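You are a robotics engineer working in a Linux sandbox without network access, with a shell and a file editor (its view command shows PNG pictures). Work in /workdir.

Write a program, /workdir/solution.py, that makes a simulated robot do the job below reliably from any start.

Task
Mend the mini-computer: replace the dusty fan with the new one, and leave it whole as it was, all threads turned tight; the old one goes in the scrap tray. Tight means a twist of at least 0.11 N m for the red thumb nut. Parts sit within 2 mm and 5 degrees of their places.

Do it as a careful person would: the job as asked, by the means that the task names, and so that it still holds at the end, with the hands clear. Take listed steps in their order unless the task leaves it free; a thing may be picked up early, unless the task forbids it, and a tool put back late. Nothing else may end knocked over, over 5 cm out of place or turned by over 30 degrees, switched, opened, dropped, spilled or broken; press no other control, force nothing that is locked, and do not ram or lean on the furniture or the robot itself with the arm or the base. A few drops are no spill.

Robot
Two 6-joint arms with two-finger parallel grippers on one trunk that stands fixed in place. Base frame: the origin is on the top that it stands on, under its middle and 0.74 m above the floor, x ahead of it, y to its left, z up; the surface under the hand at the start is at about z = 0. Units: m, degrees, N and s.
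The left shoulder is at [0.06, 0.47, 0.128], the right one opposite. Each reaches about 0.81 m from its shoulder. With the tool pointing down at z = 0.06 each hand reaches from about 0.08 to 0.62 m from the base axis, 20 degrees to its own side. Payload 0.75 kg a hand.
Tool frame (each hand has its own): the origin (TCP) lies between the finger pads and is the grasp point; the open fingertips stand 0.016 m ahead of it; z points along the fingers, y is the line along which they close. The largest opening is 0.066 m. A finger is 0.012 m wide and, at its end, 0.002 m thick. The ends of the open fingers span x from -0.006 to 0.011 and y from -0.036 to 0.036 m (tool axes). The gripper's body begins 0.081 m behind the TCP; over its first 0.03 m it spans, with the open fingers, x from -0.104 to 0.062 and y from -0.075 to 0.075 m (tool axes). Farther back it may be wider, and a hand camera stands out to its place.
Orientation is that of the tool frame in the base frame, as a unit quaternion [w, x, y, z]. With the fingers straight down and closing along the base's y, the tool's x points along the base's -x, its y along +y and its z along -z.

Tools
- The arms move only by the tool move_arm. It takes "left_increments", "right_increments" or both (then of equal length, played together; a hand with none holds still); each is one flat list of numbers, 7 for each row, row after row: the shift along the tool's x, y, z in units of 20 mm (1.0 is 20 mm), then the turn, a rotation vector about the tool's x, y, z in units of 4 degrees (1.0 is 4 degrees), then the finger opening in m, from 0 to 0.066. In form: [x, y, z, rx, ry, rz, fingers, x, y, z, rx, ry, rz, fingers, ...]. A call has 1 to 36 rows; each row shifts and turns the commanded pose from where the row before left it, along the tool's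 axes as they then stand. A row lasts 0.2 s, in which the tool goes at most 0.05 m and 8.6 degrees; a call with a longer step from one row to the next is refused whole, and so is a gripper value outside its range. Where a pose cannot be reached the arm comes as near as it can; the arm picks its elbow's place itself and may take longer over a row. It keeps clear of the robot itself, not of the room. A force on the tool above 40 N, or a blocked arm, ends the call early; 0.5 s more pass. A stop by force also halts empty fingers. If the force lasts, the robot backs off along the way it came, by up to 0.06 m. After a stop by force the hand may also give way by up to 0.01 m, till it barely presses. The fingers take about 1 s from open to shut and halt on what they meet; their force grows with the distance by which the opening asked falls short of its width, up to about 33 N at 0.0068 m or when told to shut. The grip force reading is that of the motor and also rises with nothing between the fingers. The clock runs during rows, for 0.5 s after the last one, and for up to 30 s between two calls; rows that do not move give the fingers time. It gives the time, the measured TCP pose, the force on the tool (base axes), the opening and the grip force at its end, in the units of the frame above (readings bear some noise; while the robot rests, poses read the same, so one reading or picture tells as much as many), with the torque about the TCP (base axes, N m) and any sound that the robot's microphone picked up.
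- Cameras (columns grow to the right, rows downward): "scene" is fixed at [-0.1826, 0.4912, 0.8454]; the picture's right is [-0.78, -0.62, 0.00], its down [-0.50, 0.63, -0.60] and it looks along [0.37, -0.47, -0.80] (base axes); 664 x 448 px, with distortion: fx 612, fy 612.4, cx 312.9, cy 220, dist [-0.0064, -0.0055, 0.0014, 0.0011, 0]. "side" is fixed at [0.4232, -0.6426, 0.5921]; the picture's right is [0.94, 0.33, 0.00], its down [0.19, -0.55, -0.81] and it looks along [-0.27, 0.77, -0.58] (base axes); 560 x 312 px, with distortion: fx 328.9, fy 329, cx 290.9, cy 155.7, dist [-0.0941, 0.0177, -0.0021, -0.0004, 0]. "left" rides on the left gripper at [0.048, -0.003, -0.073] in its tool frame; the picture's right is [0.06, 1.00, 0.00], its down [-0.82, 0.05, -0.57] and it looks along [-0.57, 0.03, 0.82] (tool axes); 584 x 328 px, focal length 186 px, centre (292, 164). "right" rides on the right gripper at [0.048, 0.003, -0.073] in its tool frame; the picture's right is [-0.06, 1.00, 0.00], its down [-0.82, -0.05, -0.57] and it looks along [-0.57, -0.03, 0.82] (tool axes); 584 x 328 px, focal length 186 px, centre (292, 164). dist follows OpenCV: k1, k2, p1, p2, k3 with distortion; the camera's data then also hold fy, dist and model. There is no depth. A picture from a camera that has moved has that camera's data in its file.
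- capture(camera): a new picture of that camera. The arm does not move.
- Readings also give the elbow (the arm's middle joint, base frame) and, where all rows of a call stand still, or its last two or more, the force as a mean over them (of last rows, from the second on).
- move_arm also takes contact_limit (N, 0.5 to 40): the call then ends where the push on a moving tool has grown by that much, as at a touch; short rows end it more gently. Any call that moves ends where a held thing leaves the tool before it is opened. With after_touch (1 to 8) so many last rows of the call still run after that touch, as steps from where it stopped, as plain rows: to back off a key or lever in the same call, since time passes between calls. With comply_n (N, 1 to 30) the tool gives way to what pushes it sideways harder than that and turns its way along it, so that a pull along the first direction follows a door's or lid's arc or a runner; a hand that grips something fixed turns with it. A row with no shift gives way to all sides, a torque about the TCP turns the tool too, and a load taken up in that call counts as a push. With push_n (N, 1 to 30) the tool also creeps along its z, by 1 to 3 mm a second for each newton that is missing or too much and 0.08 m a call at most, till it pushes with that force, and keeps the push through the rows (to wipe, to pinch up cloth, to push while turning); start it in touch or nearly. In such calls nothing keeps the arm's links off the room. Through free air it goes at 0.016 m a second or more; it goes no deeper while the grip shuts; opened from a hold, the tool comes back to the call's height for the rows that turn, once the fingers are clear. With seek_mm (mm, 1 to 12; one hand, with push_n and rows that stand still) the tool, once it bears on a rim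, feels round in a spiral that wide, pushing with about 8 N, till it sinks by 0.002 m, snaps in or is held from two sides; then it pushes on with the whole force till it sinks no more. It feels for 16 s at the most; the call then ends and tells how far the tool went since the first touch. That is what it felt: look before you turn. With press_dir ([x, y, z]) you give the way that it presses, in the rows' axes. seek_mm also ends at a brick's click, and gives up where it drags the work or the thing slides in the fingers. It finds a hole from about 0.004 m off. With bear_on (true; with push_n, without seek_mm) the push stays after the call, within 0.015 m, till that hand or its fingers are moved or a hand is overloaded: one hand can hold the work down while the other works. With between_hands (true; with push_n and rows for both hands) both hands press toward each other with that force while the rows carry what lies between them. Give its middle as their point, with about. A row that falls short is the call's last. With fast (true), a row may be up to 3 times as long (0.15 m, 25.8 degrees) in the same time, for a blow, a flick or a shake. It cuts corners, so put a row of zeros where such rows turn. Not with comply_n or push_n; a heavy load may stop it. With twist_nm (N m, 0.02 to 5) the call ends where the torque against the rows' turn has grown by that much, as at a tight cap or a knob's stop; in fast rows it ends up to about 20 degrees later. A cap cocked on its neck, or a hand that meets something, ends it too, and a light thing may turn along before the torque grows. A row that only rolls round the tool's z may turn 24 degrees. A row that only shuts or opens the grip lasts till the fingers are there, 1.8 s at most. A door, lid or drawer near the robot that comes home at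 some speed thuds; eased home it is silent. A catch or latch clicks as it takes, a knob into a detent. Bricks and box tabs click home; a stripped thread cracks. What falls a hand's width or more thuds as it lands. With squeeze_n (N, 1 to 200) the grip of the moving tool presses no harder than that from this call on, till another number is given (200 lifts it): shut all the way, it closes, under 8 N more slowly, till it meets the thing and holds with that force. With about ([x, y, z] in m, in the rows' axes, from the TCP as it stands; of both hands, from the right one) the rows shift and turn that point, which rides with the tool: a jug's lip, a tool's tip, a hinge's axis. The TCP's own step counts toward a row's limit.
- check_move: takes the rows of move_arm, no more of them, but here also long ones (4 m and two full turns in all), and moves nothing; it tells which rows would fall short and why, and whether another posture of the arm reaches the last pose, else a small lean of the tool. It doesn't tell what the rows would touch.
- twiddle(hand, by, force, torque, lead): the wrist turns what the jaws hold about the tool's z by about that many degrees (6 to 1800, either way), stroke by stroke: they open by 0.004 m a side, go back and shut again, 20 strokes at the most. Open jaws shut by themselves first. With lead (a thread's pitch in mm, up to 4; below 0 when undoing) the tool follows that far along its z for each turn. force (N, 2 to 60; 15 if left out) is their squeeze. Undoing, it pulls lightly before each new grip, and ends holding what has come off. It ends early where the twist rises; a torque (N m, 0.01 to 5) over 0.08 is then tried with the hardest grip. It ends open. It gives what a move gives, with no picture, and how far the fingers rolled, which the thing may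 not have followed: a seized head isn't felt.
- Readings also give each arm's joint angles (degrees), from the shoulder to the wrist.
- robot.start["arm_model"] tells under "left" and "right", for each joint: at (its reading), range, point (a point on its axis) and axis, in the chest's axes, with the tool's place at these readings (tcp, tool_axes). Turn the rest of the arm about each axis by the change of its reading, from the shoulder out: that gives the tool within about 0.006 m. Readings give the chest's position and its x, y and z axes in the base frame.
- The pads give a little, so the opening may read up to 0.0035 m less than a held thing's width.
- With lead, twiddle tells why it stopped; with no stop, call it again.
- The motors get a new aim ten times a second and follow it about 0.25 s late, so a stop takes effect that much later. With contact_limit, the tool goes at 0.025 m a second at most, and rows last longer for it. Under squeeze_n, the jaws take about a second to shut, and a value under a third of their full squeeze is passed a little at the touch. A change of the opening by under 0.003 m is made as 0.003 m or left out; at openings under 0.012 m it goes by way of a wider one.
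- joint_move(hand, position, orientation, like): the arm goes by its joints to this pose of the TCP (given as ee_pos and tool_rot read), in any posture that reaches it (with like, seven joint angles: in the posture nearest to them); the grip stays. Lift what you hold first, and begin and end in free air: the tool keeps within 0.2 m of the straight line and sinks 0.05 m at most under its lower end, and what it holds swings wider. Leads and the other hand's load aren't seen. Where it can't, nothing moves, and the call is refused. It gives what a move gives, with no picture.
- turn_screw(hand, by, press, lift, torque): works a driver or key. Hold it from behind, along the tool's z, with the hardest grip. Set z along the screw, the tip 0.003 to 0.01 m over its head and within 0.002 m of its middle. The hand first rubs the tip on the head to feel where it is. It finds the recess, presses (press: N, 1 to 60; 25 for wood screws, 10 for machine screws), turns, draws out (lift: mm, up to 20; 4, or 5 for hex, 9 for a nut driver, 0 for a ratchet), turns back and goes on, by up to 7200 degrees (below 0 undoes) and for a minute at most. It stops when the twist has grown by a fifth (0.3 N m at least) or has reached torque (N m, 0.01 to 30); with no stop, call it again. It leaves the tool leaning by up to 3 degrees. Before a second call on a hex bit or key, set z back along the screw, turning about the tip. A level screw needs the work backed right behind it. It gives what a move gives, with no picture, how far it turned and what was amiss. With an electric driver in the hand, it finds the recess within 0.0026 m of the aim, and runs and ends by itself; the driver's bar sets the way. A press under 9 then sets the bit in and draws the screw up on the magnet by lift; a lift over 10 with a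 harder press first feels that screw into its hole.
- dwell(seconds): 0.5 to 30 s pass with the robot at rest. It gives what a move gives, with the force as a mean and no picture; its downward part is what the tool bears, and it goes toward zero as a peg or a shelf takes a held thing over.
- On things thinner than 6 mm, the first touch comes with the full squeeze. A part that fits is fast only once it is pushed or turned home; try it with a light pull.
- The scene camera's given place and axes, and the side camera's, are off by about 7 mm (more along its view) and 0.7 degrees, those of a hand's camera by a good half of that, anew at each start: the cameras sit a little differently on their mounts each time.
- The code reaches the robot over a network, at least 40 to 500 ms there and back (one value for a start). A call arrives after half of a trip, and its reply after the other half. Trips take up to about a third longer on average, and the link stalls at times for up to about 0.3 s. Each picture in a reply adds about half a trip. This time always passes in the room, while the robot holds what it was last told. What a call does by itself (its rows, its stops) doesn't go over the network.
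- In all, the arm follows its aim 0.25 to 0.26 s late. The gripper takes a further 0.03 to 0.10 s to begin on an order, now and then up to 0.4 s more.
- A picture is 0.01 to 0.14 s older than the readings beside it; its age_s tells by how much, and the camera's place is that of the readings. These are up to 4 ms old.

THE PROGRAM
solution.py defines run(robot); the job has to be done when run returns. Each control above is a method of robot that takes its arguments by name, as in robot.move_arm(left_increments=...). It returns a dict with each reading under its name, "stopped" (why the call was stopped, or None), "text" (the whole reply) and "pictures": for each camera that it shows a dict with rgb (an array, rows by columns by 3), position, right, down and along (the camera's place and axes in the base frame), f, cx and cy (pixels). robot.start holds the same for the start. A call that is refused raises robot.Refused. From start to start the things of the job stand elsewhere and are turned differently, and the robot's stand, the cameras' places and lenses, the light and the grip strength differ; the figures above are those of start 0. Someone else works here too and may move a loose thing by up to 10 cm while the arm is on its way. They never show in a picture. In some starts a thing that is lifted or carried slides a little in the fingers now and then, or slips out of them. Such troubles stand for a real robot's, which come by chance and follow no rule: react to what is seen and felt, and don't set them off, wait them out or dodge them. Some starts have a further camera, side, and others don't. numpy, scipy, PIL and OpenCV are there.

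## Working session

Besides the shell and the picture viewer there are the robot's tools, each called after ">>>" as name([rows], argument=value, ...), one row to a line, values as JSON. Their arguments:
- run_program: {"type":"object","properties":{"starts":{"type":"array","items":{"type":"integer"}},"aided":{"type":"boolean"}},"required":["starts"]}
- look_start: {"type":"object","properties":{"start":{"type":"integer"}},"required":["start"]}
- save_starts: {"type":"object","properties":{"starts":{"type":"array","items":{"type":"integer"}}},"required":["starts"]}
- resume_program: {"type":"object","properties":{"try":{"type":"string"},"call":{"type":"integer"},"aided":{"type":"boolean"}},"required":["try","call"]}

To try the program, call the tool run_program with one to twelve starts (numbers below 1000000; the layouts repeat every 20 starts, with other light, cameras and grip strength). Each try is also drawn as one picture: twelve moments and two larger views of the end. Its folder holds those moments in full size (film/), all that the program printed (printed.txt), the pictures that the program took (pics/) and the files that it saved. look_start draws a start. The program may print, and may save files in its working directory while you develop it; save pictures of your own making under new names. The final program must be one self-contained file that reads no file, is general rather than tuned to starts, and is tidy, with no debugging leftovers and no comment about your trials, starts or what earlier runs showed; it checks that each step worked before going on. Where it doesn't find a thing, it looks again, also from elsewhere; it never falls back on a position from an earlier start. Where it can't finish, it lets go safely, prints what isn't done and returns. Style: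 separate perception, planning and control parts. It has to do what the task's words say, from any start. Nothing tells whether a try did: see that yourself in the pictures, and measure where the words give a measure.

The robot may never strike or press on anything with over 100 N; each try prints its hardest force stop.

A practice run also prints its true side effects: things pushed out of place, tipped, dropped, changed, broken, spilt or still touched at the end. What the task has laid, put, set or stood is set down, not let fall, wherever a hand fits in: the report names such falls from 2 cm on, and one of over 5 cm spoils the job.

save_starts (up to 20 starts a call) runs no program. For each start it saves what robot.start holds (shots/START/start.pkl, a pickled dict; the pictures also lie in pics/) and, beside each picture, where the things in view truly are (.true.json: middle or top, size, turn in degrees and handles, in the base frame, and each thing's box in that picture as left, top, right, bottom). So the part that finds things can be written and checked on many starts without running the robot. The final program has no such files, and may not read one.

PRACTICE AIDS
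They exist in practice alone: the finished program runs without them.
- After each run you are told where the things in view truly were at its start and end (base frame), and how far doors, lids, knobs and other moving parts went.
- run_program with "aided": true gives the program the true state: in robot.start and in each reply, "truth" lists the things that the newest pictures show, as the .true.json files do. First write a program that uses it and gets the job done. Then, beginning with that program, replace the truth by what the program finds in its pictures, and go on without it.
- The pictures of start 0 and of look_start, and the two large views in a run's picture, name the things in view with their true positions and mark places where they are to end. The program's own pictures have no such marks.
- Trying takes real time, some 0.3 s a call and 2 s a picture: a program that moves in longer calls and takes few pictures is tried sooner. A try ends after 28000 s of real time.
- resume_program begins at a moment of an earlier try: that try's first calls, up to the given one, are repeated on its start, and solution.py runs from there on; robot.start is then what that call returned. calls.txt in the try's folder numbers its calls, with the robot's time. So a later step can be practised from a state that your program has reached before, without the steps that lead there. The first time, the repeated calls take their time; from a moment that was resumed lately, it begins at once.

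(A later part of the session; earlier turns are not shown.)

```bash
cd /workdir && cat dev/nl.py; ls runs/024_start5; sed -n 1,400p runs/024_start8/out.txt | cut -c1-200 | head -330
```

```text
import pickle,json,glob,sys,time
exec(open('/workdir/src/a_geometry.py').read()+open('/workdir/src/b_perception.py').read()+open('/workdir/src/c_planning.py').read())
np.set_printoptions(precision=2, suppress=True, linewidth=200)
def truth(s):
    d={}
    for f in glob.glob('/workdir/shots/%d/pics/*.true.json'%s):
        for t in json.load(open(f))['things']: d[t['name']]=t
    return d
def start(s): return pickle.load(open('/workdir/shots/%d/start.pkl'%s,'rb'))
def q2R(q): return Rotation.from_quat([q[1], q[2], q[3], q[0]]).as_matrix()
def oldviews(run):
    out=[]
    for l in pickle.load(open('/workdir/runs/%s/log.pkl'%run,'rb')):
        if l[0]=='capture' and 'view' in l[3]:
            v=View(l[3]['pictures'][l[1]]); d=l[3]['view']; v.camera=d['T']; v.tool=d['tool']; v.gap=d['gap']; v.mount=d['mount']; hide_fingers(v,v.tool,v.gap); v.truth={t['name']:t for t in l[3].get('truth',[])}; out.append(v)
    return out
def big(v,sc=3,mask=False):
    im=(255*(v.image[...,2::-1]/255)**.75)
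    if mask: im[v.hidden>0]=im[v.hidden>0]*.7+(0,0,60)
    return cv2.resize(im.astype(np.uint8),None,fx=sc,fy=sc,interpolation=cv2.INTER_CUBIC)
def draw(v,shape,T,im=None,sc=3):
    if im is None: im=big(v,sc)
    E=visible_edges(v,shape,T); px,n=edge_pixels(v,E,T); t,f=nearest_steps(v,px,n,E.weights,1.5); good=f&(abs(((t-px)*n).sum(1))<.8); sh=v.shows(px)
    for u,g,s in zip((px+.5)*sc-.5,good,sh):
        if abs(u).max()<5000 and s: cv2.circle(im,tuple(np.round(u*8).astype(int)),9,(0,255,0) if g else (255,0,255),-1,cv2.LINE_AA,3)
    return im
def crop(im,v,P,r,size,sc=3):
    c=np.round(v.project(np.array(P,float))*sc).astype(int).clip(0,np.array(im.shape[1::-1])); r=int(r*sc)
    return cv2.resize(cv2.copyMakeBorder(im,r,r,r,r,0)[c[1]:c[1]+2*r,c[0]:c[0]+2*r],(size,size),interpolation=cv2.INTER_AREA)
def sheet(ims,n,path='/workdir/pics/z.png'):
    ims=list(ims)
    while len(ims)%n: ims.append(ims[0]*0)
    cv2.imwrite(path,np.vstack([np.hstack(ims[i:i+n]) for i in range(0,len(ims),n)]))
def label(im,t): cv2.putText(im,t,(3,13),0,.45,(0,255,255),1,cv2.LINE_AA); return im
def fmt(T): return 'none' if T is None else '%s %s'%(T[:3,3]*1000,np.degrees(rotation_vector(T)))
def views(run):
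    out=[]
    for d in pickle.load(open('/workdir/runs/%s/views.pkl'%run,'rb')):
        v=View(d['picture']); v.camera=d['camera']; v.d=d; v.tool=d['tool']; v.gap=d['gap']; v.mount=d['mount']; hide_fingers(v,v.tool,v.gap)
        v.truth={t['name']:t for t in d['truth']}; v.load=d['load']
        if v.load:
            sh={s.name:s for s in (LID,NUT,NEW_FAN,OLD_FAN)}[v.load[0]]; v.hide(v.project(sh.corners(v.tool@v.load[1])))
        out.append(v)
    return out
import re
def logged(run,name):
    """(view index, share, frame) of the logged sightings"""
    out=[]
    for l in open('/workdir/runs/%s/out.txt'%run):
        m=re.search(r'see %s ([\d.]+) \d+ <(\S+) (\S+) (\S+) y(\S+) t(\S+),(\S+)> v(\d+)'%name,l)
        if m:
            s,x,y,z,yaw,a,b,i=map(float,m.groups()); out.append((int(i),s,pose(rotation_by(np.radians([a,b,0])),np.array([x,y,z])*MM)@level(yaw=yaw)))
    return out
calls.txt
ck_fit_new_fan.pkl
ck_lay_new_fan_ready.pkl
ck_put_lid_on.pkl
ck_put_nut_on.pkl
ck_scrap_old_fan.pkl
ck_setback214.pkl
ck_setback366.pkl
ck_setback392.pkl
ck_setback418.pkl
ck_setback448.pkl
ck_survey.pkl
ck_take_lid_off.pkl
ck_take_nut_off.pkl
ck_tighten_nut.pkl
ck_withdraw.pkl
film
film.png
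out.txt
pics
printed.txt
solution.py
views.pkl
2 2 === survey
3 5 l go 1 [323.99 417.2  200.  ] err [ 0.69  0.7  -0.2  -0.    0.   -0.29] cj [-0.28 -1.49  0.29  0.1  -0.25 -0.67]
4 9 r go 1 [ 323.97 -417.21  200.  ] err [ 1.47 -0.01 -0.1  -0.24  0.09  0.06] cj [-0.   -1.23  0.04 -0.12 -0.12 -0.14]
6 9 spot new fan <371.3 -307.3 17.1 y38.4 t4.9,6.9>
6 9 spot computer <334.3 -21.7 41.1 y-98.0 t-0.2,1.5>
6 9 spot scrap tray <334.6 311.3 -9.1 y84.0 t-0.5,0.6>
6 9 hand for lid [ 9.72 28.44 20.73 17.07] [ 9.72 28.44 20.73 17.07]
6 9 === lay_new_fan_ready
6 9 hand for new fan [-90.    34.41] [23.32 29.35]
6 9 === take_nut_off
7 23 r go 1 [334.28 -21.74 150.  ] err [ 1.68  0.86  3.4   0.21 -0.14 -0.04] cj [-0.    0.25 -1.69 -0.11  0.78 -0.2 ]
8 23 mount 0.87 <44.3 3.9 -66.7 y93.2 t1.8,-33.0>
8 23 see lid 1.00 286 <347.5 -12.5 24.9 y-102.1 t-1.5,-4.4> v0
11 28 r go 3 [314.23 -44.31 124.  ] err [-2.43 -3.51 -1.27  0.09 -0.32 -0.22] cj [ 0.12 -2.35  0.02  0.02 -0.04  0.44]
13 30 see lid 1.00 154 <324.4 -3.9 28.2 y-101.7 t0.7,-0.0> v1
14 32 r go 1 [316.13 -45.2  114.  ] err [ 0.42  0.58  1.01  0.09 -0.07  0.13] cj [-0.   -2.41 -0.23  0.01  0.06  0.01]
15 32 see lid 0.97 133 <324.9 -6.4 27.3 y-102.0 t0.4,-0.1> v2
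18 38 r go 3 [316.43 -46.27  96.  ] err [-0.24 -0.92  0.62  0.27 -0.24 -0.06] cj [-0.01 -0.23 -0.75  0.04  0.17  0.21]
21 40 see lid 0.99 126 <324.7 -7.3 26.6 y-101.9 t0.1,-0.0> v3
21 40 nut 0.92 <40.0 -0.0 49.3 y0.0 t0.1,0.1>
23 44 r go 2 [316.36 -46.49  70.76] err [-0.44  0.14  0.73  0.27 -0.1  -0.09] cj [-0.04 -0.28 -1.    0.09  0.51 -0.04]
25 47 shut 18.60 33.40 [316.4  -45.43  70.56]
29 56 see lid 1.00 110 <324.4 -7.4 26.7 y-101.6 t0.0,0.0> v4
29 56 nut 0.86 <40.0 -0.0 50.2 y-0.0 t0.0,0.0>
30 58 r go 1 [316.47 -46.64  71.73] err [ 0.46  0.17  0.23  0.4  -0.09  0.41] cj [-0.04 -1.29 -0.34 -0.23  0.61 -0.2 ]
32 60 shut 18.60 33.20 [316.7  -46.74  72.04]
36 69 see lid 1.00 105 <324.5 -7.4 26.9 y-101.7 t-0.0,0.1> v5
36 69 nut 0.86 <40.0 -0.1 50.8 y-0.0 t0.0,0.0>
38 72 shut 19.00 12.80 [316.26 -47.1   73.47]
42 81 see lid 1.00 112 <324.5 -7.5 27.0 y-101.8 t0.2,-0.1> v6
42 81 nut 0.85 <40.0 -0.0 51.4 y-0.0 t0.0,0.0>
45 86 r go 3 [316.24 -46.91  72.93] err [-0.57 -0.06  0.91 -0.17 -0.25 -0.22] cj [ 0.02 -1.17 -0.49 -0.01  0.54  0.07]
47 89 shut 19.40 13.00 [316.27 -46.37  72.92]
51 98 see lid 1.00 102 <324.7 -7.9 26.8 y-102.0 t-0.0,0.1> v7
51 98 nut 0.90 <40.0 -0.1 52.0 y-0.0 t0.0,-0.0>
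53 102 shut 18.60 16.30 [316.28 -48.39  74.76]
57 111 see lid 1.00 103 <324.8 -8.5 27.0 y-102.0 t0.1,-0.1> v8
57 111 nut 0.85 <40.0 -0.0 52.6 y0.0 t0.0,0.0>
60 116 r go 3 [316.32 -47.74  74.13] err [-0.29 -0.6   0.09 -0.09  0.08 -0.29] cj [ 0.06 -1.22 -0.17 -0.09  0.33  0.19]
62 119 shut 19.00 15.90 [315.91 -47.76  74.03]
66 128 see lid 1.00 104 <324.5 -8.5 26.8 y-102.2 t-0.1,0.1> v9
66 128 nut 0.86 <40.0 -0.1 53.3 y0.0 t0.0,0.0>
68 131 shut 19.00 12.80 [316.03 -47.47  75.47]
72 140 see lid 1.00 110 <324.5 -8.3 26.9 y-101.9 t0.0,-0.0> v10
72 140 nut 0.89 <40.1 0.2 54.0 y0.0 t0.0,-0.0>
74 144 shut 18.60 32.80 [316.38 -48.    76.48]
76 149 r go 1 [315.87 -48.12  84.88] err [ 0.44  0.86  1.95  0.81 -0.33 -0.62] cj [-0.07 -1.34 -0.61  0.07  0.27 -0.25]
77 149 see lid 0.99 114 <325.0 -8.4 27.1 y-102.2 t-0.1,-0.3> v11
78 152 r go 1 [315.43 -48.98 102.94] err [-0.94 -0.5   1.69  1.01 -0.54  0.57] cj [-0.02 -0.57 -0.56 -0.05  0.33 -0.35]
79 152 held thumb nut 1.00 62 <0.3 -0.0 22.6 y-39.2 t0.4,-0.1>
79 152 hand for lid [20.82 24.93 29.31 11.96] [20.82 24.93 29.31 11.96]
79 152 spot for thumb nut <185.0 70.0 0.0 y0.0 t0.0,0.0>
80 156 r go 1 [184.65  70.04 105.69] err [-1.02  1.42  3.65  0.15  0.07  0.27] cj [ 0.36 -0.09 -1.75  0.    1.12  0.02]
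81 158 r go 1 [184.65  70.04  67.59] err [ 2.12  0.39  4.59  0.32 -0.12  0.07] cj [ 0.07 -0.97  0.6   0.11 -0.42 -0.69]
82 158 held thumb nut 1.00 61 <0.6 -0.1 22.0 y-39.2 t0.5,-0.4>
85 164 r go 3 [184.3   69.86  31.98] err [ 0.7  -1.27 -1.63  0.58 -0.26 -0.34] cj [-0.03 -0.91  0.51 -0.18 -0.33 -0.2 ]
86 166 sink [184.22  70.23  30.78] to 15.98 lean 0.36 [1.1, 3.9, 4.1]
87 167 sink [184.53  69.75  25.02] to 15.98 lean 0.00 [-1.9, -11.2, 0.6]
88 168 sink [184.43  69.05  22.12] to 15.98 lean 0.13 [1.2, 3.5, 3.8]
89 170 sink [184.52  68.88  21.78] to 15.98 lean 0.50 [-2.5, -12.0, 3.7]
90 171 sink [184.52  68.88  21.78] to 15.98 lean 0.91 [-2.1, -10.2, 7.8]
93 176 r go 1 [184.82  68.79  51.68] err [-0.84 -2.17  0.52  0.8  -0.17 -0.11] cj [ 0.09 -1.1  -0.09  0.1   0.15 -0.05]
94 176 see thumb nut 0.93 83 <185.0 69.2 0.0 y-125.8 t-0.0,0.1> v14
94 176 === take_lid_off
94 176 hand for lid [20.82 24.93 29.31 11.96] [20.82 24.93 29.31 11.96]
97 182 r go 2 [185.87  71.17 102.  ] err [-0.59 -1.39 -2.68  0.33 -0.17  0.31] cj [ 0.03 -3.45  0.9   0.13 -0.66 -0.6 ]
98 187 r go 1 [326.09  -0.53 169.  ] err [ 0.32 -0.09  2.72  0.08  0.21 -0.42] cj [-0.07 -0.54 -0.48  0.05  0.15 -0.07]
99 187 see lid 1.00 277 <320.4 -8.3 27.5 y-102.2 t-0.4,-0.0> v15
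100 190 r go 1 [322.31   0.6  119.  ] err [ 0.19  0.33  1.53  0.1  -0.02  0.07] cj [ 0.06 -2.89  0.19  0.16 -0.13 -0.15]
101 190 see lid 0.98 254 <320.7 -7.0 27.0 y-102.3 t-0.1,-0.2> v16
102 192 r go 1 [322.16   0.96  94.  ] err [ 0.53  0.27 -1.8  -0.5  -0.09  0.2 ] cj [ 0.13 -2.71  0.21 -0.12 -0.22 -0.27]
103 192 see lid 0.99 221 <320.2 -6.9 26.9 y-102.3 t0.1,-0.0> v17
106 199 r go 2 [321.9    0.81  69.  ] err [-0.11  0.24  1.03 -0.3  -0.07 -0.21] cj [ 0.16 -0.63  0.28 -0.2  -0.   -0.32]
108 202 shut 41.40 22.40 [322.17   0.86  71.85]
109 204 r go 1 [322.17   0.86  91.85] err [ 0.76  0.89  4.49  0.67 -0.51  0.16] cj [ 0.01 -0.6  -1.4  -0.04  0.78 -0.39]
110 206 r go 1 [321.4   -0.03 128.1 ] err [-2.22 -0.37 -0.93  0.66 -0.07  0.06] cj [-0.07 -0.69 -1.11  0.18  0.55 -0.36]
111 206 held lid 0.90 84 <8.4 0.0 43.4 y-179.8 t0.2,0.2>
111 206 spot for lid <170.0 -160.0 0.0 y0.0 t0.0,0.0>
112 210 r go 1 [ 172.9  -152.26  126.73] err [ 0.26  0.06 -4.05 -0.48  0.04 -0.29] cj [ 0.17 -2.31  0.42  0.02 -0.25  0.1 ]
113 213 r go 1 [ 172.9  -152.26   88.38] err [ 2.67 -0.56 -0.42 -0.23 -0.08  0.73] cj [-0.2  -0.42  0.24  0.01 -0.09 -0.92]
114 213 held lid 1.00 100 <9.2 0.0 47.9 y-179.8 t0.1,1.5>
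115 216 r go 1 [ 172.8  -152.53   58.07] err [ 2.2   0.03 -0.71  0.23 -0.14  0.48] cj [-0.4  -0.36  0.34 -0.03 -0.5  -1.1 ]
116 217 sink [ 170.86 -153.84   53.72] to 36.07 lean 0.00 [-1.9, -3.7, -0.3]
117 219 sink [ 170.78 -154.51   50.18] to 36.07 lean 0.00 [-0.3, -2.7, -0.3]
118 220 sink [ 170.77 -154.89   48.12] to 36.07 lean 0.28 [-3.5, -8.3, 5.2]
119 221 sink [ 170.75 -154.96   48.04] to 36.07 lean 0.92 [-2.2, -6.9, 13.0]
123 228 r go 2 [ 172.4  -154.52   79.04] err [-1.   -1.98 -2.42 -0.62  0.37  0.21] cj [-0.14 -2.04  0.62 -0.07 -0.38 -0.58]
124 228 see lid 1.00 210 <168.6 -162.9 0.5 y-109.8 t-0.1,0.0> v20
124 228 === scrap_old_fan
124 228 hand for dusty fan [33.17 26.21] [ 32.08 -90.  ]
125 230 r go 1 [ 173.41 -152.55  102.  ] err [-0.57 -0.08  0.53 -0.01 -0.01 -0.01] cj [-0.1  -2.31 -0.18 -0.08  0.14 -0.46]
126 234 r go 1 [ 323.97 -417.21  200.  ] err [ 4.51  1.6   2.29  0.06 -0.38 -0.41] cj [-0.24  0.34 -1.16  0.01  0.13 -0.43]
127 238 l go 1 [320.2  -7.  150. ] err [-0.9  -2.5   4.8  -0.49 -0.38  0.35] cj [ 0.34  0.09 -1.69  0.01  0.59 -0.08]
128 238 mount 0.86 <49.0 -3.1 -68.9 y86.2 t-2.4,-33.1>
128 238 see computer 0.93 208 <338.2 -20.1 -2.4 y-97.4 t-0.6,-2.2> v21
133 248 l go 5 [326.44   0.43 143.  ] err [-2.24  1.7  -1.55 -0.42 -1.15 -0.19] cj [ 0.13 -0.93 -0.59  0.03  0.04  0.1 ]
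134 248 see computer 0.90 177 <323.8 -16.4 1.7 y-97.6 t0.4,1.5> v22
137 254 l go 3 [330.95  -2.2   93.  ] err [ 1.31  0.59 -0.52 -0.01 -0.03  0.08] cj [-0.08 -2.88  0.5   0.03 -0.64  0.04]
138 254 see computer 0.91 185 <330.0 -18.6 0.8 y-97.3 t0.3,0.6> v23
141 260 l go 3 [333.47  -3.43  68.  ] err [-0.58  0.37 -0.99 -0.27 -0.71 -0.16] cj [ 0.13 -0.62 -0.24 -0.06 -0.14  0.15]
142 260 see computer 0.88 164 <331.7 -19.5 0.4 y-97.4 t-0.0,0.1> v24
147 270 l go 5 [333.96  -3.61  43.  ] err [ 0.33 -0.76  0.5  -0.33  0.08  0.  ] cj [ 0.06 -0.73 -0.52 -0.03  0.13 -0.19]
149 272 shut 49.00 15.60 [334.63  -3.65  42.68]
150 275 l go 1 [334.63  -3.65  62.68] err [ 0.07  0.25  3.74 -0.84 -0.44 -0.11] cj [-0.03 -0.46 -0.83  0.13  0.51 -0.34]
151 277 l go 1 [334.56  -3.9  102.92] err [-0.38  1.05  2.46 -1.24 -0.29  0.11] cj [-0.03  0.02 -1.8   0.11  1.1  -0.21]
152 277 held dusty fan 0.79 89 <-0.3 -0.1 19.1 y-0.1 t0.6,-0.2>
154 284 l go 2 [334.63 311.35 140.  ] err [ 2.43 -0.66 -2.68  0.77  1.35  0.08] cj [-0.53 -1.29  0.23  0.19 -0.63 -0.26]
155 284 held dusty fan 0.92 104 <-0.5 -0.1 19.2 y-0.1 t0.5,-0.1>
155 284 see scrap tray 1.00 49 <333.3 296.8 3.0 y85.5 t1.4,-0.4> v26
156 287 l go 1 [333.27 296.79 105.  ] err [-0.5   0.14 -0.05  0.39  0.12  0.13] cj [ 0.27 -0.14  0.12 -0.11 -0.31  0.21]
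157 287 held dusty fan 0.91 103 <-0.4 -0.1 19.2 y-0.2 t0.5,-0.1>
157 287 see scrap tray 1.00 48 <333.1 296.6 1.1 y85.5 t0.0,0.5> v27
158 290 l go 1 [332.7  296.57  67.19] err [ 0.01  0.89  1.5  -0.09  0.23 -0.09] cj [ 0.02 -0.3  -0.02  0.13  0.12 -0.27]
159 290 held dusty fan 0.92 104 <-0.5 -0.1 19.2 y-0.1 t0.5,-0.1>
160 293 l go 1 [332.7  296.57  32.23] err [-1.01 -1.88 -1.53 -0.2   0.17 -0.12] cj [-0.19 -0.06  0.02  0.22 -0.13 -0.37]
161 294 sink [332.53 299.04  29.19] to 10.23 lean 0.00 [-0.1, 0.7, 2.5]
162 296 sink [331.74 300.03  25.51] to 10.23 lean 0.00 [-1.5, -0.5, 2.8]
163 297 sink [331.14 300.23  24.12] to 10.23 lean 0.49 [0.0, 1.4, 10.5]
164 298 sink [331.15 300.32  23.62] to 10.23 lean 1.13 [-2.5, 0.6, 15.4]
168 306 l go 2 [330.34 300.28  54.65] err [ 0.51  0.09 -1.06 -0.07 -0.26  0.41] cj [ 0.02 -1.41 -0.07 -0.06 -0.23  0.3 ]
169 306 see dusty fan 0.94 128 <330.0 300.3 5.5 y-4.2 t0.0,0.1> v29
169 306 in tray <3.4 3.5 5.5 y-89.7 t0.1,-0.0>
169 306 === fit_new_fan
169 306 hand for new fan [-90.    34.41] [25.23 28.99]
170 309 l go 1 [329.83 300.19 102.  ] err [-0.06 -0.96  0.77  0.16  0.13 -0.23] cj [ 0.01 -1.57 -0.78  0.01  0.3   0.05]
171 312 l go 1 [323.99 417.2  200.  ] err [ 0.91  0.17 -0.58  0.07  0.2  -0.27] cj [-0.04 -1.25 -0.95 -0.08  0.37 -0.27]
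172 316 r go 1 [333.96  -3.61 103.  ] err [-1.11  0.11 -2.08 -0.19  0.29 -0.21] cj [-0.05 -0.05 -1.12  0.18  0.21 -0.75]
173 316 see computer 0.91 165 <320.9 -5.8 -0.4 y-102.2 t0.4,-0.2> v30
175 321 r go 2 [323.87   9.    68.  ] err [-1.49 -0.81 -1.52  0.1  -0.11 -0.14] cj [ 0.06 -0.53 -0.88  0.17  0.22 -0.16]
176 321 see computer 0.94 120 <319.3 -7.7 -0.7 y-102.3 t0.1,0.0> v31
178 324 r go 2 [322.68   7.67  58.  ] err [-0.84 -1.27 -1.33  0.11 -0.4   0.14] cj [ 0.02 -0.66 -0.43  0.34  0.05 -0.24]
179 324 see computer 0.97 112 <319.4 -7.9 -0.5 y-102.3 t0.2,-0.1> v32
181 328 r go 1 [322.95   9.04 102.  ] err [-3.24 -0.12  1.44  0.55 -0.62  0.15] cj [-0.01 -0.47 -0.88 -0.11  0.47 -0.19]
182 332 r go 1 [ 373.7  -309.03  136.93] err [ 1.19 -0.63 -2.93 -0.6   0.16 -0.12] cj [-0.15 -1.78 -0.27 -0.14  0.39 -0.4 ]
183 332 see new fan 0.82 111 <359.3 -296.8 14.0 y36.5 t3.5,4.8> v33
185 337 r go 2 [ 365.21 -301.09   83.63] err [ 1.2  -0.16  0.41 -0.42  0.51  0.16] cj [ 0.04 -0.04 -0.49 -0.47  0.4  -0.29]
186 337 see new fan 0.90 122 <359.5 -296.4 13.9 y36.7 t4.7,4.3> v34
187 340 r go 1 [ 362.95 -300.06   58.65] err [-0.6   0.47 -1.7   0.36  0.07 -0.03] cj [-0.23  0.07 -0.2   0.29 -0.03 -0.62]
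188 340 see new fan 0.91 124 <360.1 -296.7 13.7 y36.6 t4.8,4.5> v35
193 349 r go 5 [ 361.65 -298.38   33.6 ] err [ 0.47  0.2  -0.24  0.02  0.05 -0.03] cj [-0.26 -1.65 -0.16 -0.15 -0.12 -0.68]
195 352 shut 49.00 16.30 [ 361.08 -298.77   33.83]
196 354 r go 1 [ 361.08 -298.77   53.83] err [ 1.13 -0.62  0.46 -0.31  0.14 -0.3 ] cj [-0.2  -1.62 -1.24 -0.43  0.62 -0.02]
197 357 r go 1 [ 359.95 -298.15  103.26] err [-1.43  0.17 -1.88  0.39 -0.08  0.27] cj [-0.07 -1.84 -0.57 -0.11 -0.1  -0.44]
198 357 held new fan 0.86 98 <-0.5 0.0 20.0 y-0.0 t-0.2,0.0>
199 361 r go 1 [322.31   6.76 103.08] err [-3.62 -0.05  4.25  0.02 -0.06  0.21] cj [ 0.28 -0.67 -0.23 -0.02  0.15 -0.54]
200 363 r go 1 [322.31   6.76  89.97] err [-2.35 -1.23 -1.7  -0.16 -0.2  -0.02] cj [ 0.17 -0.8   0.42  0.25 -0.29 -0.63]
201 363 held new fan 0.76 87 <-0.5 0.0 19.9 y-0.0 t-0.3,0.2>
201 363 see computer 0.96 93 <318.9 -8.3 -0.2 y-102.2 t-0.3,-0.0> v37
202 365 r go 1 [322.12   7.42  74.94] err [-0.54 -0.   -0.52 -0.16 -0.61 -0.14] cj [ 0.14 -0.81  0.53  0.31 -0.4  -0.49]
203 365 held new fan 0.73 83 <-0.5 0.0 19.9 y-0.0 t-0.2,0.2>
203 365 see computer 0.94 90 <319.1 -7.9 0.0 y-102.3 t-0.2,0.0> v38
204 367 r go 1 [322.46   7.58  59.87] err [-0.38  0.98  1.18 -0.33 -0.1  -0.15] cj [ 0.11 -0.94  0.54  0.12 -0.43 -0.35]
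205 367 held new fan 0.44 50 <-0.9 -0.0 18.9 y0.0 t-0.1,-2.4>
205 367 see computer 0.88 73 <319.4 -7.6 0.0 y-102.2 t-0.2,-0.2> v39
205 367 r aim 0 miss [0.02 1.14 0.01] turn 0.06 cj [ 0.11 -0.94  0.54  0.12 -0.43 -0.35]
206 373 r aim 1 miss [0.84 0.45 0.01] turn 0.26 cj [ 0.08 -0.93  0.04  0.15  0.16 -0.69]
207 379 r aim 2 miss [0.45 0.1  0.  ] turn -0.31 cj [ 0.07 -1.19  0.26  0.06 -0.14 -0.37]
207 379 seated at 41.92
208 381 sink [321.75   7.18  53.16] to 49.92 lean 0.19 [3.8, 5.7, 3.8]
209 382 sink [321.45   7.09  52.58] to 49.92 lean 0.55 [-2.4, -5.0, 1.8]
210 383 sink [321.87   7.12  47.43] to 49.92 lean 0.00 [-5.7, -9.9, 1.8]
211 385 sink [321.98   7.14  45.36] to 37.92 lean 0.21 [-1.2, -2.7, 3.3]
212 386 sink [322.08   7.54  43.46] to 37.92 lean 0.00 [-5.9, -11.3, 3.1]
213 388 sink [322.08   7.54  43.46] to 37.92 lean 0.42 [-2.2, -3.7, 10.5]
214 389 sink [321.89   7.45  42.68] to 37.92 lean 0.76 [-8.2, -13.2, 10.4]
215 390 sink [321.87   7.56  42.7 ] to 37.92 lean 1.06 [-8.2, -14.4, 13.5]
215 390 placed <-15.9 -0.5 23.8 y-179.8 t-0.6,2.1>
219 397 r go 2 [320.81   6.28  69.66] err [-0.31 -1.04 -0.45  1.48 -1.05 -0.09] cj [ 0.08 -0.75 -0.13 -0.09 -0.21 -0.18]
220 397 see computer 0.88 122 <319.1 -7.6 0.1 y-102.2 t0.1,-0.1> v40
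220 397 sits new fan <-0.6 0.5 0.3 y0.2 t-0.0,0.6>
220 397 === put_lid_on
220 397 hand for lid [-90.    34.99 -90.   -29.37] [22.62 26.2  30.89 13.49]
222 402 r go 2 [320.57   0.03 129.  ] err [-2.09 -1.46 -0.91  0.33 -0.4   0.21] cj [-0.1  -3.11 -0.    0.35 -0.08 -0.66]
223 402 see computer 0.80 151 <318.9 -7.3 0.2 y-102.2 t0.1,-1.1> v41
224 406 r go 1 [318.27   0.06  94.  ] err [ 1.76  0.38  2.2  -0.02 -0.17  0.18] cj [ 0.19 -2.71 -0.23 -0.15  0.08 -0.48]
225 406 see computer 0.88 157 <316.9 -8.3 -0.7 y-102.4 t0.0,-0.0> v42
226 408 r go 1 [318.61  -0.43  84.  ] err [ 1.07  0.68  0.54 -0.17  0.61 -0.07] cj [ 0.1  -2.47 -0.77 -0.01  0.45 -0.53]
227 408 see computer 0.89 153 <317.2 -8.1 -0.5 y-102.4 t0.2,0.2> v43
229 411 r go 1 [317.7   -1.38 102.  ] err [ 2.27 -0.23  2.43  0.08 -0.18 -0.11] cj [ 0.12 -2.32 -0.59 -0.01  0.3  -0.53]
231 416 r go 2 [ 171.33 -155.3   142.5 ] err [ 2.97  5.15 -0.49 -0.03  0.33  0.05] cj [-0.18 -1.53  0.41 -0.03 -0.34 -0.58]
232 416 see lid 0.96 269 <165.6 -165.9 1.6 y-109.9 t-0.5,0.4> v44
233 419 r go 1 [ 168.96 -157.48   93.5 ] err [ 0.09  1.33  1.5   0.16 -0.02 -0.05] cj [-0.09 -0.03  0.09  0.02 -0.17 -0.45]
234 419 see lid 0.76 51 <163.0 -228.7 1.5 y72.5 t-1.3,-0.9> v45
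235 421 r go 1 [ 168.87 -158.81  102.  ] err [-1.21 -2.44  1.95  1.25 -0.49 -0.05] cj [-0.1  -0.15 -0.73  0.01  0.36 -0.55]
235 421 SETBACK the right arm cannot reach there
235 421 === setback235
237 424 r go 1 [ 170.08 -156.27  130.  ] err [ 0.01 -1.29  0.74  0.25 -0.06  0.2 ] cj [-0.25 -2.07 -0.38  0.04  0.18 -0.86]
237 424 hand for lid [-90.   -19.28 -90.    19.61] [22.69 26.8  30.94 13.59]
238 431 r go 1 [322.33  13.16 129.  ] err [ 0.31  1.14  5.06  0.61 -0.5  -0.41] cj [-0.01 -0.46 -0.57 -0.1   0.02 -0.13]
239 431 see computer 0.88 189 <315.6 -7.9 0.4 y-102.2 t-0.1,0.1> v46
240 434 r go 1 [320.4   13.95  94.  ] err [-1.58 -0.19 -0.32  0.53 -0.4   0.45] cj [-0.03 -0.64  0.47 -0.06 -0.51 -0.4 ]
241 434 see computer 0.90 181 <316.2 -7.5 0.1 y-102.3 t-0.1,0.6> v47
243 437 r go 2 [322.02  14.35  84.  ] err [-0.62 -0.71 -1.2   0.29 -0.15 -0.05] cj [-0.05 -0.71 -0.19  0.12 -0.2  -0.6 ]
244 437 see computer 0.91 178 <317.4 -7.3 0.3 y-102.2 t-0.1,0.2> v48
245 440 r go 1 [322.88  15.23 102.  ] err [ 0.18  0.05  2.3   0.38 -0.27 -0.23] cj [-0.03 -0.78 -0.5   0.05 -0.07 -0.35]
246 446 r go 1 [ 161.11 -236.24  143.84] err [ 0.17 -4.37 -4.1  -0.91  0.46 -0.01] cj [-0.49 -1.91  0.47  0.02  0.1  -1.08]
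247 446 see lid 1.00 305 <170.9 -228.5 2.0 y-106.8 t-0.1,0.1> v49
248 454 r go 1 [ 177.45 -207.23  102.  ] err [ 1.93 -0.65 -1.06 -0.06  0.11 -0.11] cj [-0.47 -0.26 -0.48  0.14  0.1  -0.79]
250 457 r go 2 [ 177.45 -207.23   93.94] err [ 0.03  0.58  2.6  -0.06 -0.22 -0.28] cj [-0.2  -0.44  0.09  0.23 -0.06 -0.58]
251 457 see lid 1.00 294 <169.8 -226.3 1.3 y-106.9 t0.2,0.2> v50
252 459 r go 1 [ 176.42 -205.53   68.41] err [ 0.05  0.85  0.4   0.14 -0.04 -0.07] cj [-0.15 -0.29  0.1   0.04 -0.12 -0.5 ]
253 459 see lid 1.00 261 <170.0 -226.6 1.0 y-106.9 t0.2,0.1> v51
258 468 r go 4 [ 176.48 -205.71   43.08] err [-0.77  0.19  0.45  0.45  0.31 -0.15] cj [-0.44 -0.54 -0.51  0.01  0.35 -0.68]
260 471 shut 41.40 23.00 [ 177.24 -205.5    42.93]
261 474 r go 1 [ 177.24 -205.5    62.93] err [-0.11  0.21  1.77  0.16 -0.13 -0.25] cj [-0.23 -2.21 -0.68 -0.05  0.51 -0.45]
262 476 r go 1 [ 177.35 -205.71  125.8 ] err [-1.65  1.14 -0.49 -0.3   0.23  0.25] cj [-0.05 -1.87 -0.94  0.04  0.79 -0.4 ]
263 476 held lid 0.95 154 <-21.9 -0.4 42.4 y0.4 t0.6,0.3>
264 480 r go 1 [322.21  14.64 126.33] err [ 0.05  0.74  1.74  0.52 -0.53 -0.04] cj [ 0.06 -1.04 -0.11 -0.21 -0.12 -0.25]
265 482 r go 1 [322.21  14.64 114.32] err [-0.75 -0.23  1.14  0.59 -0.46 -0.46] cj [ 0.05 -1.23  0.28 -0.17 -0.2  -0.13]
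266 482 held lid 0.91 147 <-21.8 -0.4 42.4 y0.4 t0.4,0.4>
267 484 r go 1 [322.31  14.63  99.23] err [ 0.02 -0.6  -0.02  0.37 -0.51 -0.03] cj [ 0.06 -1.14  0.1  -0.11 -0.09 -0.08]
268 484 held lid 1.00 161 <-21.9 -0.4 42.4 y0.4 t0.4,0.4>
270 488 r go 2 [322.36  14.6   84.23] err [ 0.09 -0.17  2.05  0.56 -0.22  0.13] cj [-0.01 -1.14 -0.48  0.05  0.19 -0.46]
271 488 held lid 1.00 161 <-21.8 -0.4 42.4 y0.4 t0.4,0.4>
271 488 r aim 0 miss [ 0.52  0.4  -0.15] turn 0.13 cj [-0.01 -1.14 -0.48  0.05  0.19 -0.46]
272 494 r aim 1 miss [ 0.5   0.   -0.03] turn 0.01 cj [-0.04 -1.17 -0.98 -0.06  0.66 -0.38]
273 499 r aim 2 miss [-0.37 -0.13  0.06] turn -0.11 cj [ 0.02 -1.37 -0.21 -0.17  0.04 -0.2 ]
273 499 seated at 69.03
274 500 sink [323.18  15.19  80.98] to 75.03 lean -0.07 [-8.0, -14.8, -3.1]
275 502 sink [323.29  15.39  78.56] to 75.03 lean 0.34 [2.1, 4.6, 2.9]
276 503 sink [322.59  14.69  75.3 ] to 75.03 lean 0.00 [-7.0, -13.5, -1.2]
277 504 sink [322.69  14.79  75.31] to 75.03 lean 0.20 [-3.5, -6.8, 2.6]
278 505 sink [323.4   14.52  74.13] to 75.03 lean 0.27 [-8.1, -16.0, 0.4]
279 507 sink [322.92  14.62  70.33] to 65.03 lean 0.64 [-4.0, -5.5, 4.0]
280 508 sink [323.02  14.93  69.75] to 65.03 lean 0.83 [-5.3, -9.6, 4.9]
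281 509 sink [323.02  14.93  69.65] to 65.03 lean 1.24 [-1.6, -0.9, 13.1]
281 509 placed <0.6 0.4 28.0 y0.1 t-0.2,-1.5>
284 514 r go 1 [322.91  15.02  99.75] err [-0.58 -0.3   0.27  0.05 -0.1  -0.2 ] cj [-0.   -0.84 -0.42 -0.09  0.29 -0.2 ]
285 514 see lid 0.99 240 <318.0 -7.1 27.9 y-102.0 t0.4,-0.0> v56
285 514 sits lid <-0.0 0.2 0.9 y0.2 t-0.1,0.4>
285 514 === put_nut_on
285 514 hand for thumb nut [34.8  26.11] [-90.    34.65]
287 526 r go 1 [309.26 -46.13 135.5 ] err [ 1.11 -0.71  4.17  0.22 -0.25  0.19] cj [-0.05 -2.23 -0.89 -0.05  0.61 -0.49]
288 526 see lid 0.99 176 <323.0 -8.1 28.1 y-102.1 t0.1,0.5> v57
290 531 r go 2 [315.   -48.12 100.5 ] err [-0.18 -0.1  -0.45 -0.33  0.27 -0.01] cj [-0.07 -0.49 -0.14  0.01  0.26 -0.54]
291 531 see lid 0.98 171 <323.9 -8.7 27.4 y-102.1 t0.0,0.3> v58
292 533 r go 1 [315.77 -48.01  90.5 ] err [ 0.17 -0.1  -0.23  0.11  0.28 -0.08] cj [-0.25 -0.33 -0.18  0.37  0.31 -0.68]
293 533 see lid 1.00 168 <324.5 -8.9 27.3 y-102.1 t0.0,-0.1> v59
295 536 r go 1 [315.28 -47.82 102.  ] err [-1.17  0.11  4.45  0.45 -0.39  0.07] cj [-0.01 -0.55 -0.92 -0.14  0.8  -0.17]
296 542 r go 1 [185.07  69.16 121.51] err [-1.71 -0.15  2.45  0.38 -0.45  0.27] cj [ 0.14 -1.1   0.04  0.02  0.14 -0.18]
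297 542 see thumb nut 1.00 89 <184.3 68.3 0.0 y-125.0 t-0.0,0.1> v60
299 546 r go 2 [184.42  68.31  71.51] err [ 0.16 -1.14 -1.03  0.55  0.05  0.21] cj [ 0.04 -0.98  0.63  0.37 -0.36 -0.42]
300 546 see thumb nut 1.00 88 <184.2 68.0 0.0 y-123.8 t0.0,0.0> v61
301 549 r go 1 [184.26  67.99  46.51] err [ 0.3  -0.67 -0.21  0.09  0.09  0.09] cj [ 0.04 -1.25  0.95  0.   -0.56 -0.54]
302 549 see thumb nut 0.99 87 <184.4 67.7 -0.0 y-125.0 t0.0,0.0> v62
308 560 r go 5 [184.46  67.69  21.49] err [-0.84 -0.44 -0.16 -0.08 -0.02 -0.35] cj [ 0.15 -1.18 -0.27  0.26 -0.11  0.03]
310 562 shut 18.60 32.80 [185.1   68.52  21.94]
311 565 r go 1 [185.1   68.52  41.94] err [ 0.45  0.06  3.85  0.96 -0.42  0.38] cj [ 0.03 -1.06 -1.19 -0.03  1.   -0.29]
312 567 r go 1 [184.66  68.47 104.99] err [ 1.17  0.64  5.67  0.96 -0.3   0.2 ] cj [ 0.09 -3.1  -0.68  0.05  0.35 -0.26]
313 567 held thumb nut 1.00 61 <0.5 -0.0 22.8 y0.3 t0.1,0.2>
314 569 r go 1 [183.48  67.82 105.83] err [-0.5  -2.08 -0.01  0.32 -0.1   0.02] cj [ 0.07 -3.08 -0.71  0.07  0.56 -0.29]
315 575 r go 1 [315.54 -48.4  115.79] err [ 0.51 -0.11 -0.11 -0.28  0.21  0.12] cj [-0.19 -2.6  -0.35  0.3   0.41 -0.76]
316 575 held thumb nut 1.00 61 <0.2 -0.0 23.2 y0.3 t0.1,0.1>
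316 575 see lid 0.99 160 <324.0 -8.9 27.0 y-102.1 t-0.1,0.2> v64
318 578 r go 2 [315.83 -48.   101.15] err [ 0.56 -0.33  0.35 -0.18 -0.11 -0.02] cj [ 0.09 -0.23 -0.88 -0.13  0.46 -0.19]
319 578 held thumb nut 1.00 61 <0.2 -0.0 23.1 y0.3 t0.2,-0.0>
319 578 see lid 0.99 148 <324.6 -8.9 27.3 y-102.1 t-0.0,0.2> v65
320 581 r go 1 [316.2  -48.1   86.13] err [ 0.66 -0.27  2.15 -0.03 -0.09  0.  ] cj [ 0.05 -0.33 -0.74 -0.23  0.79 -0.21]
321 581 held thumb nut 1.00 61 <0.4 -0.0 23.0 y0.3 t0.2,-0.1>
321 581 see lid 1.00 143 <324.8 -9.0 27.0 y-102.1 t-0.0,-0.1> v66
321 581 r aim 0 miss [ 0.78 -0.2   0.  ] turn 0.00 cj [ 0.05 -0.33 -0.74 -0.23  0.79 -0.21]
322 587 r aim 1 miss [ 0.47 -1.37  0.01] turn 0.01 cj [-0.08 -0.89 -0.38  0.02  0.45 -0.49]
323 592 r aim 2 miss [-0.48  0.34 -0.01] turn 0.01 cj [-0.09 -1.01 -0.4   0.19  0.46 -0.54]
324 598 r aim 3 miss [ 0.64  0.09 -0.  ] turn 0.13 cj [-0.11 -1.04 -0.54  0.11  0.52 -0.67]
325 603 r aim 4 miss [-0.24 -0.11  0.  ] turn -0.25 cj [-0.03 -1.15 -0.3  -0.03  0.3  -0.31]
325 603 seated at 76.97
326 605 sink [315.44 -48.18  76.84] to 78.47 lean -0.16 [2.2, 2.3, 5.7]
327 607 sink [315.44 -48.18  76.84] to 74.97 lean 0.29 [-5.0, -7.4, 5.2]
328 608 sink [315.54 -48.17  76.74] to 74.97 lean 0.72 [-1.8, -0.6, 13.5]
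329 609 sink [315.54 -48.17  76.74] to 74.97 lean 1.16 [-7.2, -7.6, 15.5]
329 609 placed <40.3 -0.5 53.8 y-38.0 t-0.1,-1.1>
332 614 held thumb nut 0.87 53 <-0.2 -0.0 24.4 y0.3 t0.1,0.2>
332 614 see lid 0.99 106 <324.2 -9.0 27.0 y-101.9 t0.2,-0.2> v67
332 614 sits thumb nut <0.2 -0.4 -1.0 y0.0 t-0.4,-0.9>
334 616 see lid 0.99 115 <324.1 -9.1 26.7 y-102.4 t0.1,-0.1> v68
334 616 nut 0.88 <40.0 -0.2 53.2 y0.0 t-0.0,-0.0>
334 616 === tighten_nut
336 621 wring 0.02 0.23 36.50
337 622 wring 0.00 0.18 36.50
338 623 wring -0.01 -0.15 36.50
339 624 wring 0.03 0.01 36.50
340 625 wring -0.01 -0.06 36.50
341 626 wring -0.01 0.23 36.50
342 626 wring 0.02 -0.09 36.50
343 627 wring 0.02 0.15 36.50
345 629 see lid 1.00 121 <324.2 -9.4 26.7 y-102.5 t0.0,-0.1> v69
345 629 nut 0.92 <39.9 -0.2 53.7 y-0.0 t-0.0,0.1>
347 632 r go 2 [315.36 -48.47  75.18] err [ 0.06  0.12  1.06  0.   -0.45  0.13] cj [ 0.02 -2.8  -0.29 -0.05  0.47 -0.08]
349 635 shut 19.00 18.90 [314.99 -48.75  74.37]
350 641 stroke to 160.11 19.00
353 646 see lid 1.00 120 <323.9 -9.6 27.0 y-102.4 t-0.0,-0.1> v70
353 646 nut 0.90 <39.9 -0.2 53.0 y-0.0 t-0.1,-0.0>
355 650 shut 18.60 18.80 [314.92 -48.35  75.44]
356 656 stroke to 160.11 18.60
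359 661 see lid 1.00 121 <323.9 -9.7 26.8 y-102.8 t-0.0,-0.0> v71
359 661 nut 0.89 <39.9 -0.2 52.4 y-0.0 t-0.1,-0.0>
365 670 r go 5 [315.09 -48.67  73.89] err [ 1.29  1.71  0.46  0.68 -0.74 -0.01] cj [-0.01 -1.68 -0.15 -0.03  0.09 -0.18]
367 673 shut 19.00 19.50 [313.9  -49.59  74.02]
368 677 stroke to 159.98 18.60
371 682 see lid 1.00 122 <322.7 -10.9 26.8 y-103.8 t-0.0,-0.1> v72
371 682 nut 0.89 <39.9 -0.2 51.8 y-0.0 t0.0,0.0>
373 686 r go 2 [313.14 -49.75  73.34] err [-0.48 -0.32 -0.74 -0.08  0.19 -0.07] cj [ 0.07 -2.78 -0.19  0.33  0.6  -0.03]
375 688 shut 19.00 19.00 [313.2  -49.55  74.97]
376 692 stroke to 160.48 19.00
379 697 see lid 1.00 121 <322.7 -11.0 27.1 y-103.7 t0.1,-0.0> v73
379 697 nut 0.90 <39.9 -0.1 51.1 y-0.0 t0.0,0.1>
380 699 r go 1 [313.14 -50.08  72.58] err [-0.47 -0.22 -0.44 -0.2   0.26 -0.74] cj [ 0.02 -1.5   0.23  0.05  0.22 -0.27]
382 702 shut 18.60 19.20 [312.99 -49.73  73.09]
383 708 stroke to 159.72 18.60
386 713 see lid 1.00 116 <322.7 -11.1 26.9 y-103.8 t0.0,0.0> v74
386 713 nut 0.85 <40.0 -0.1 50.5 y-0.0 t0.1,-0.1>
388 716 shut 19.00 18.90 [312.64 -50.07  71.22]
389 720 stroke to 159.96 19.40
392 725 see lid 1.00 117 <322.6 -11.9 27.0 y-103.8 t0.0,0.1> v75
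392 725 nut 0.81 <39.9 -0.2 50.0 y-0.0 t0.0,-0.1>
393 727 r go 1 [313.18 -50.69  71.47] err [ 0.17 -0.75  0.19 -0.2   0.42 -0.1 ] cj [-0.09 -1.52 -0.46  0.02  0.77  0.04]
395 730 shut 18.60 19.60 [313.   -49.99  71.34]
396 731 t: 730.8 | right joints allow a turn about the tool's z of: [320.0, -20.0] | stopped in row 3 (right hand): the torque grew by the amount asked; the commanded pose is now the measured one
397 732 stroke to -147.39 18.60
400 734 see lid 1.00 110 <322.8 -11.2 27.4 y-103.7 t0.0,-0.0> v76
400 734 nut 0.85 <39.9 -0.1 50.0 y-0.0 t-0.0,-0.1>
406 744 r go 5 [313.35 -50.16  71.54] err [ 0.62  2.86 -0.24  0.62  0.09 -0.17] cj [-0.18 -0.1  -0.83  0.14  0.24 -0.25]
408 747 shut 19.00 19.50 [311.83 -51.12  72.62]
409 748 wring 0.14 1.22 19.00
410 748 wring 0.11 0.91 19.00
411 750 wring 0.15 0.82 18.60
412 750 wring 0.23 1.44 18.60
413 751 wring 0.21 1.08 19.00
414 752 wring 0.12 0.96 19.00
415 753 wring 0.08 0.83 19.00
```

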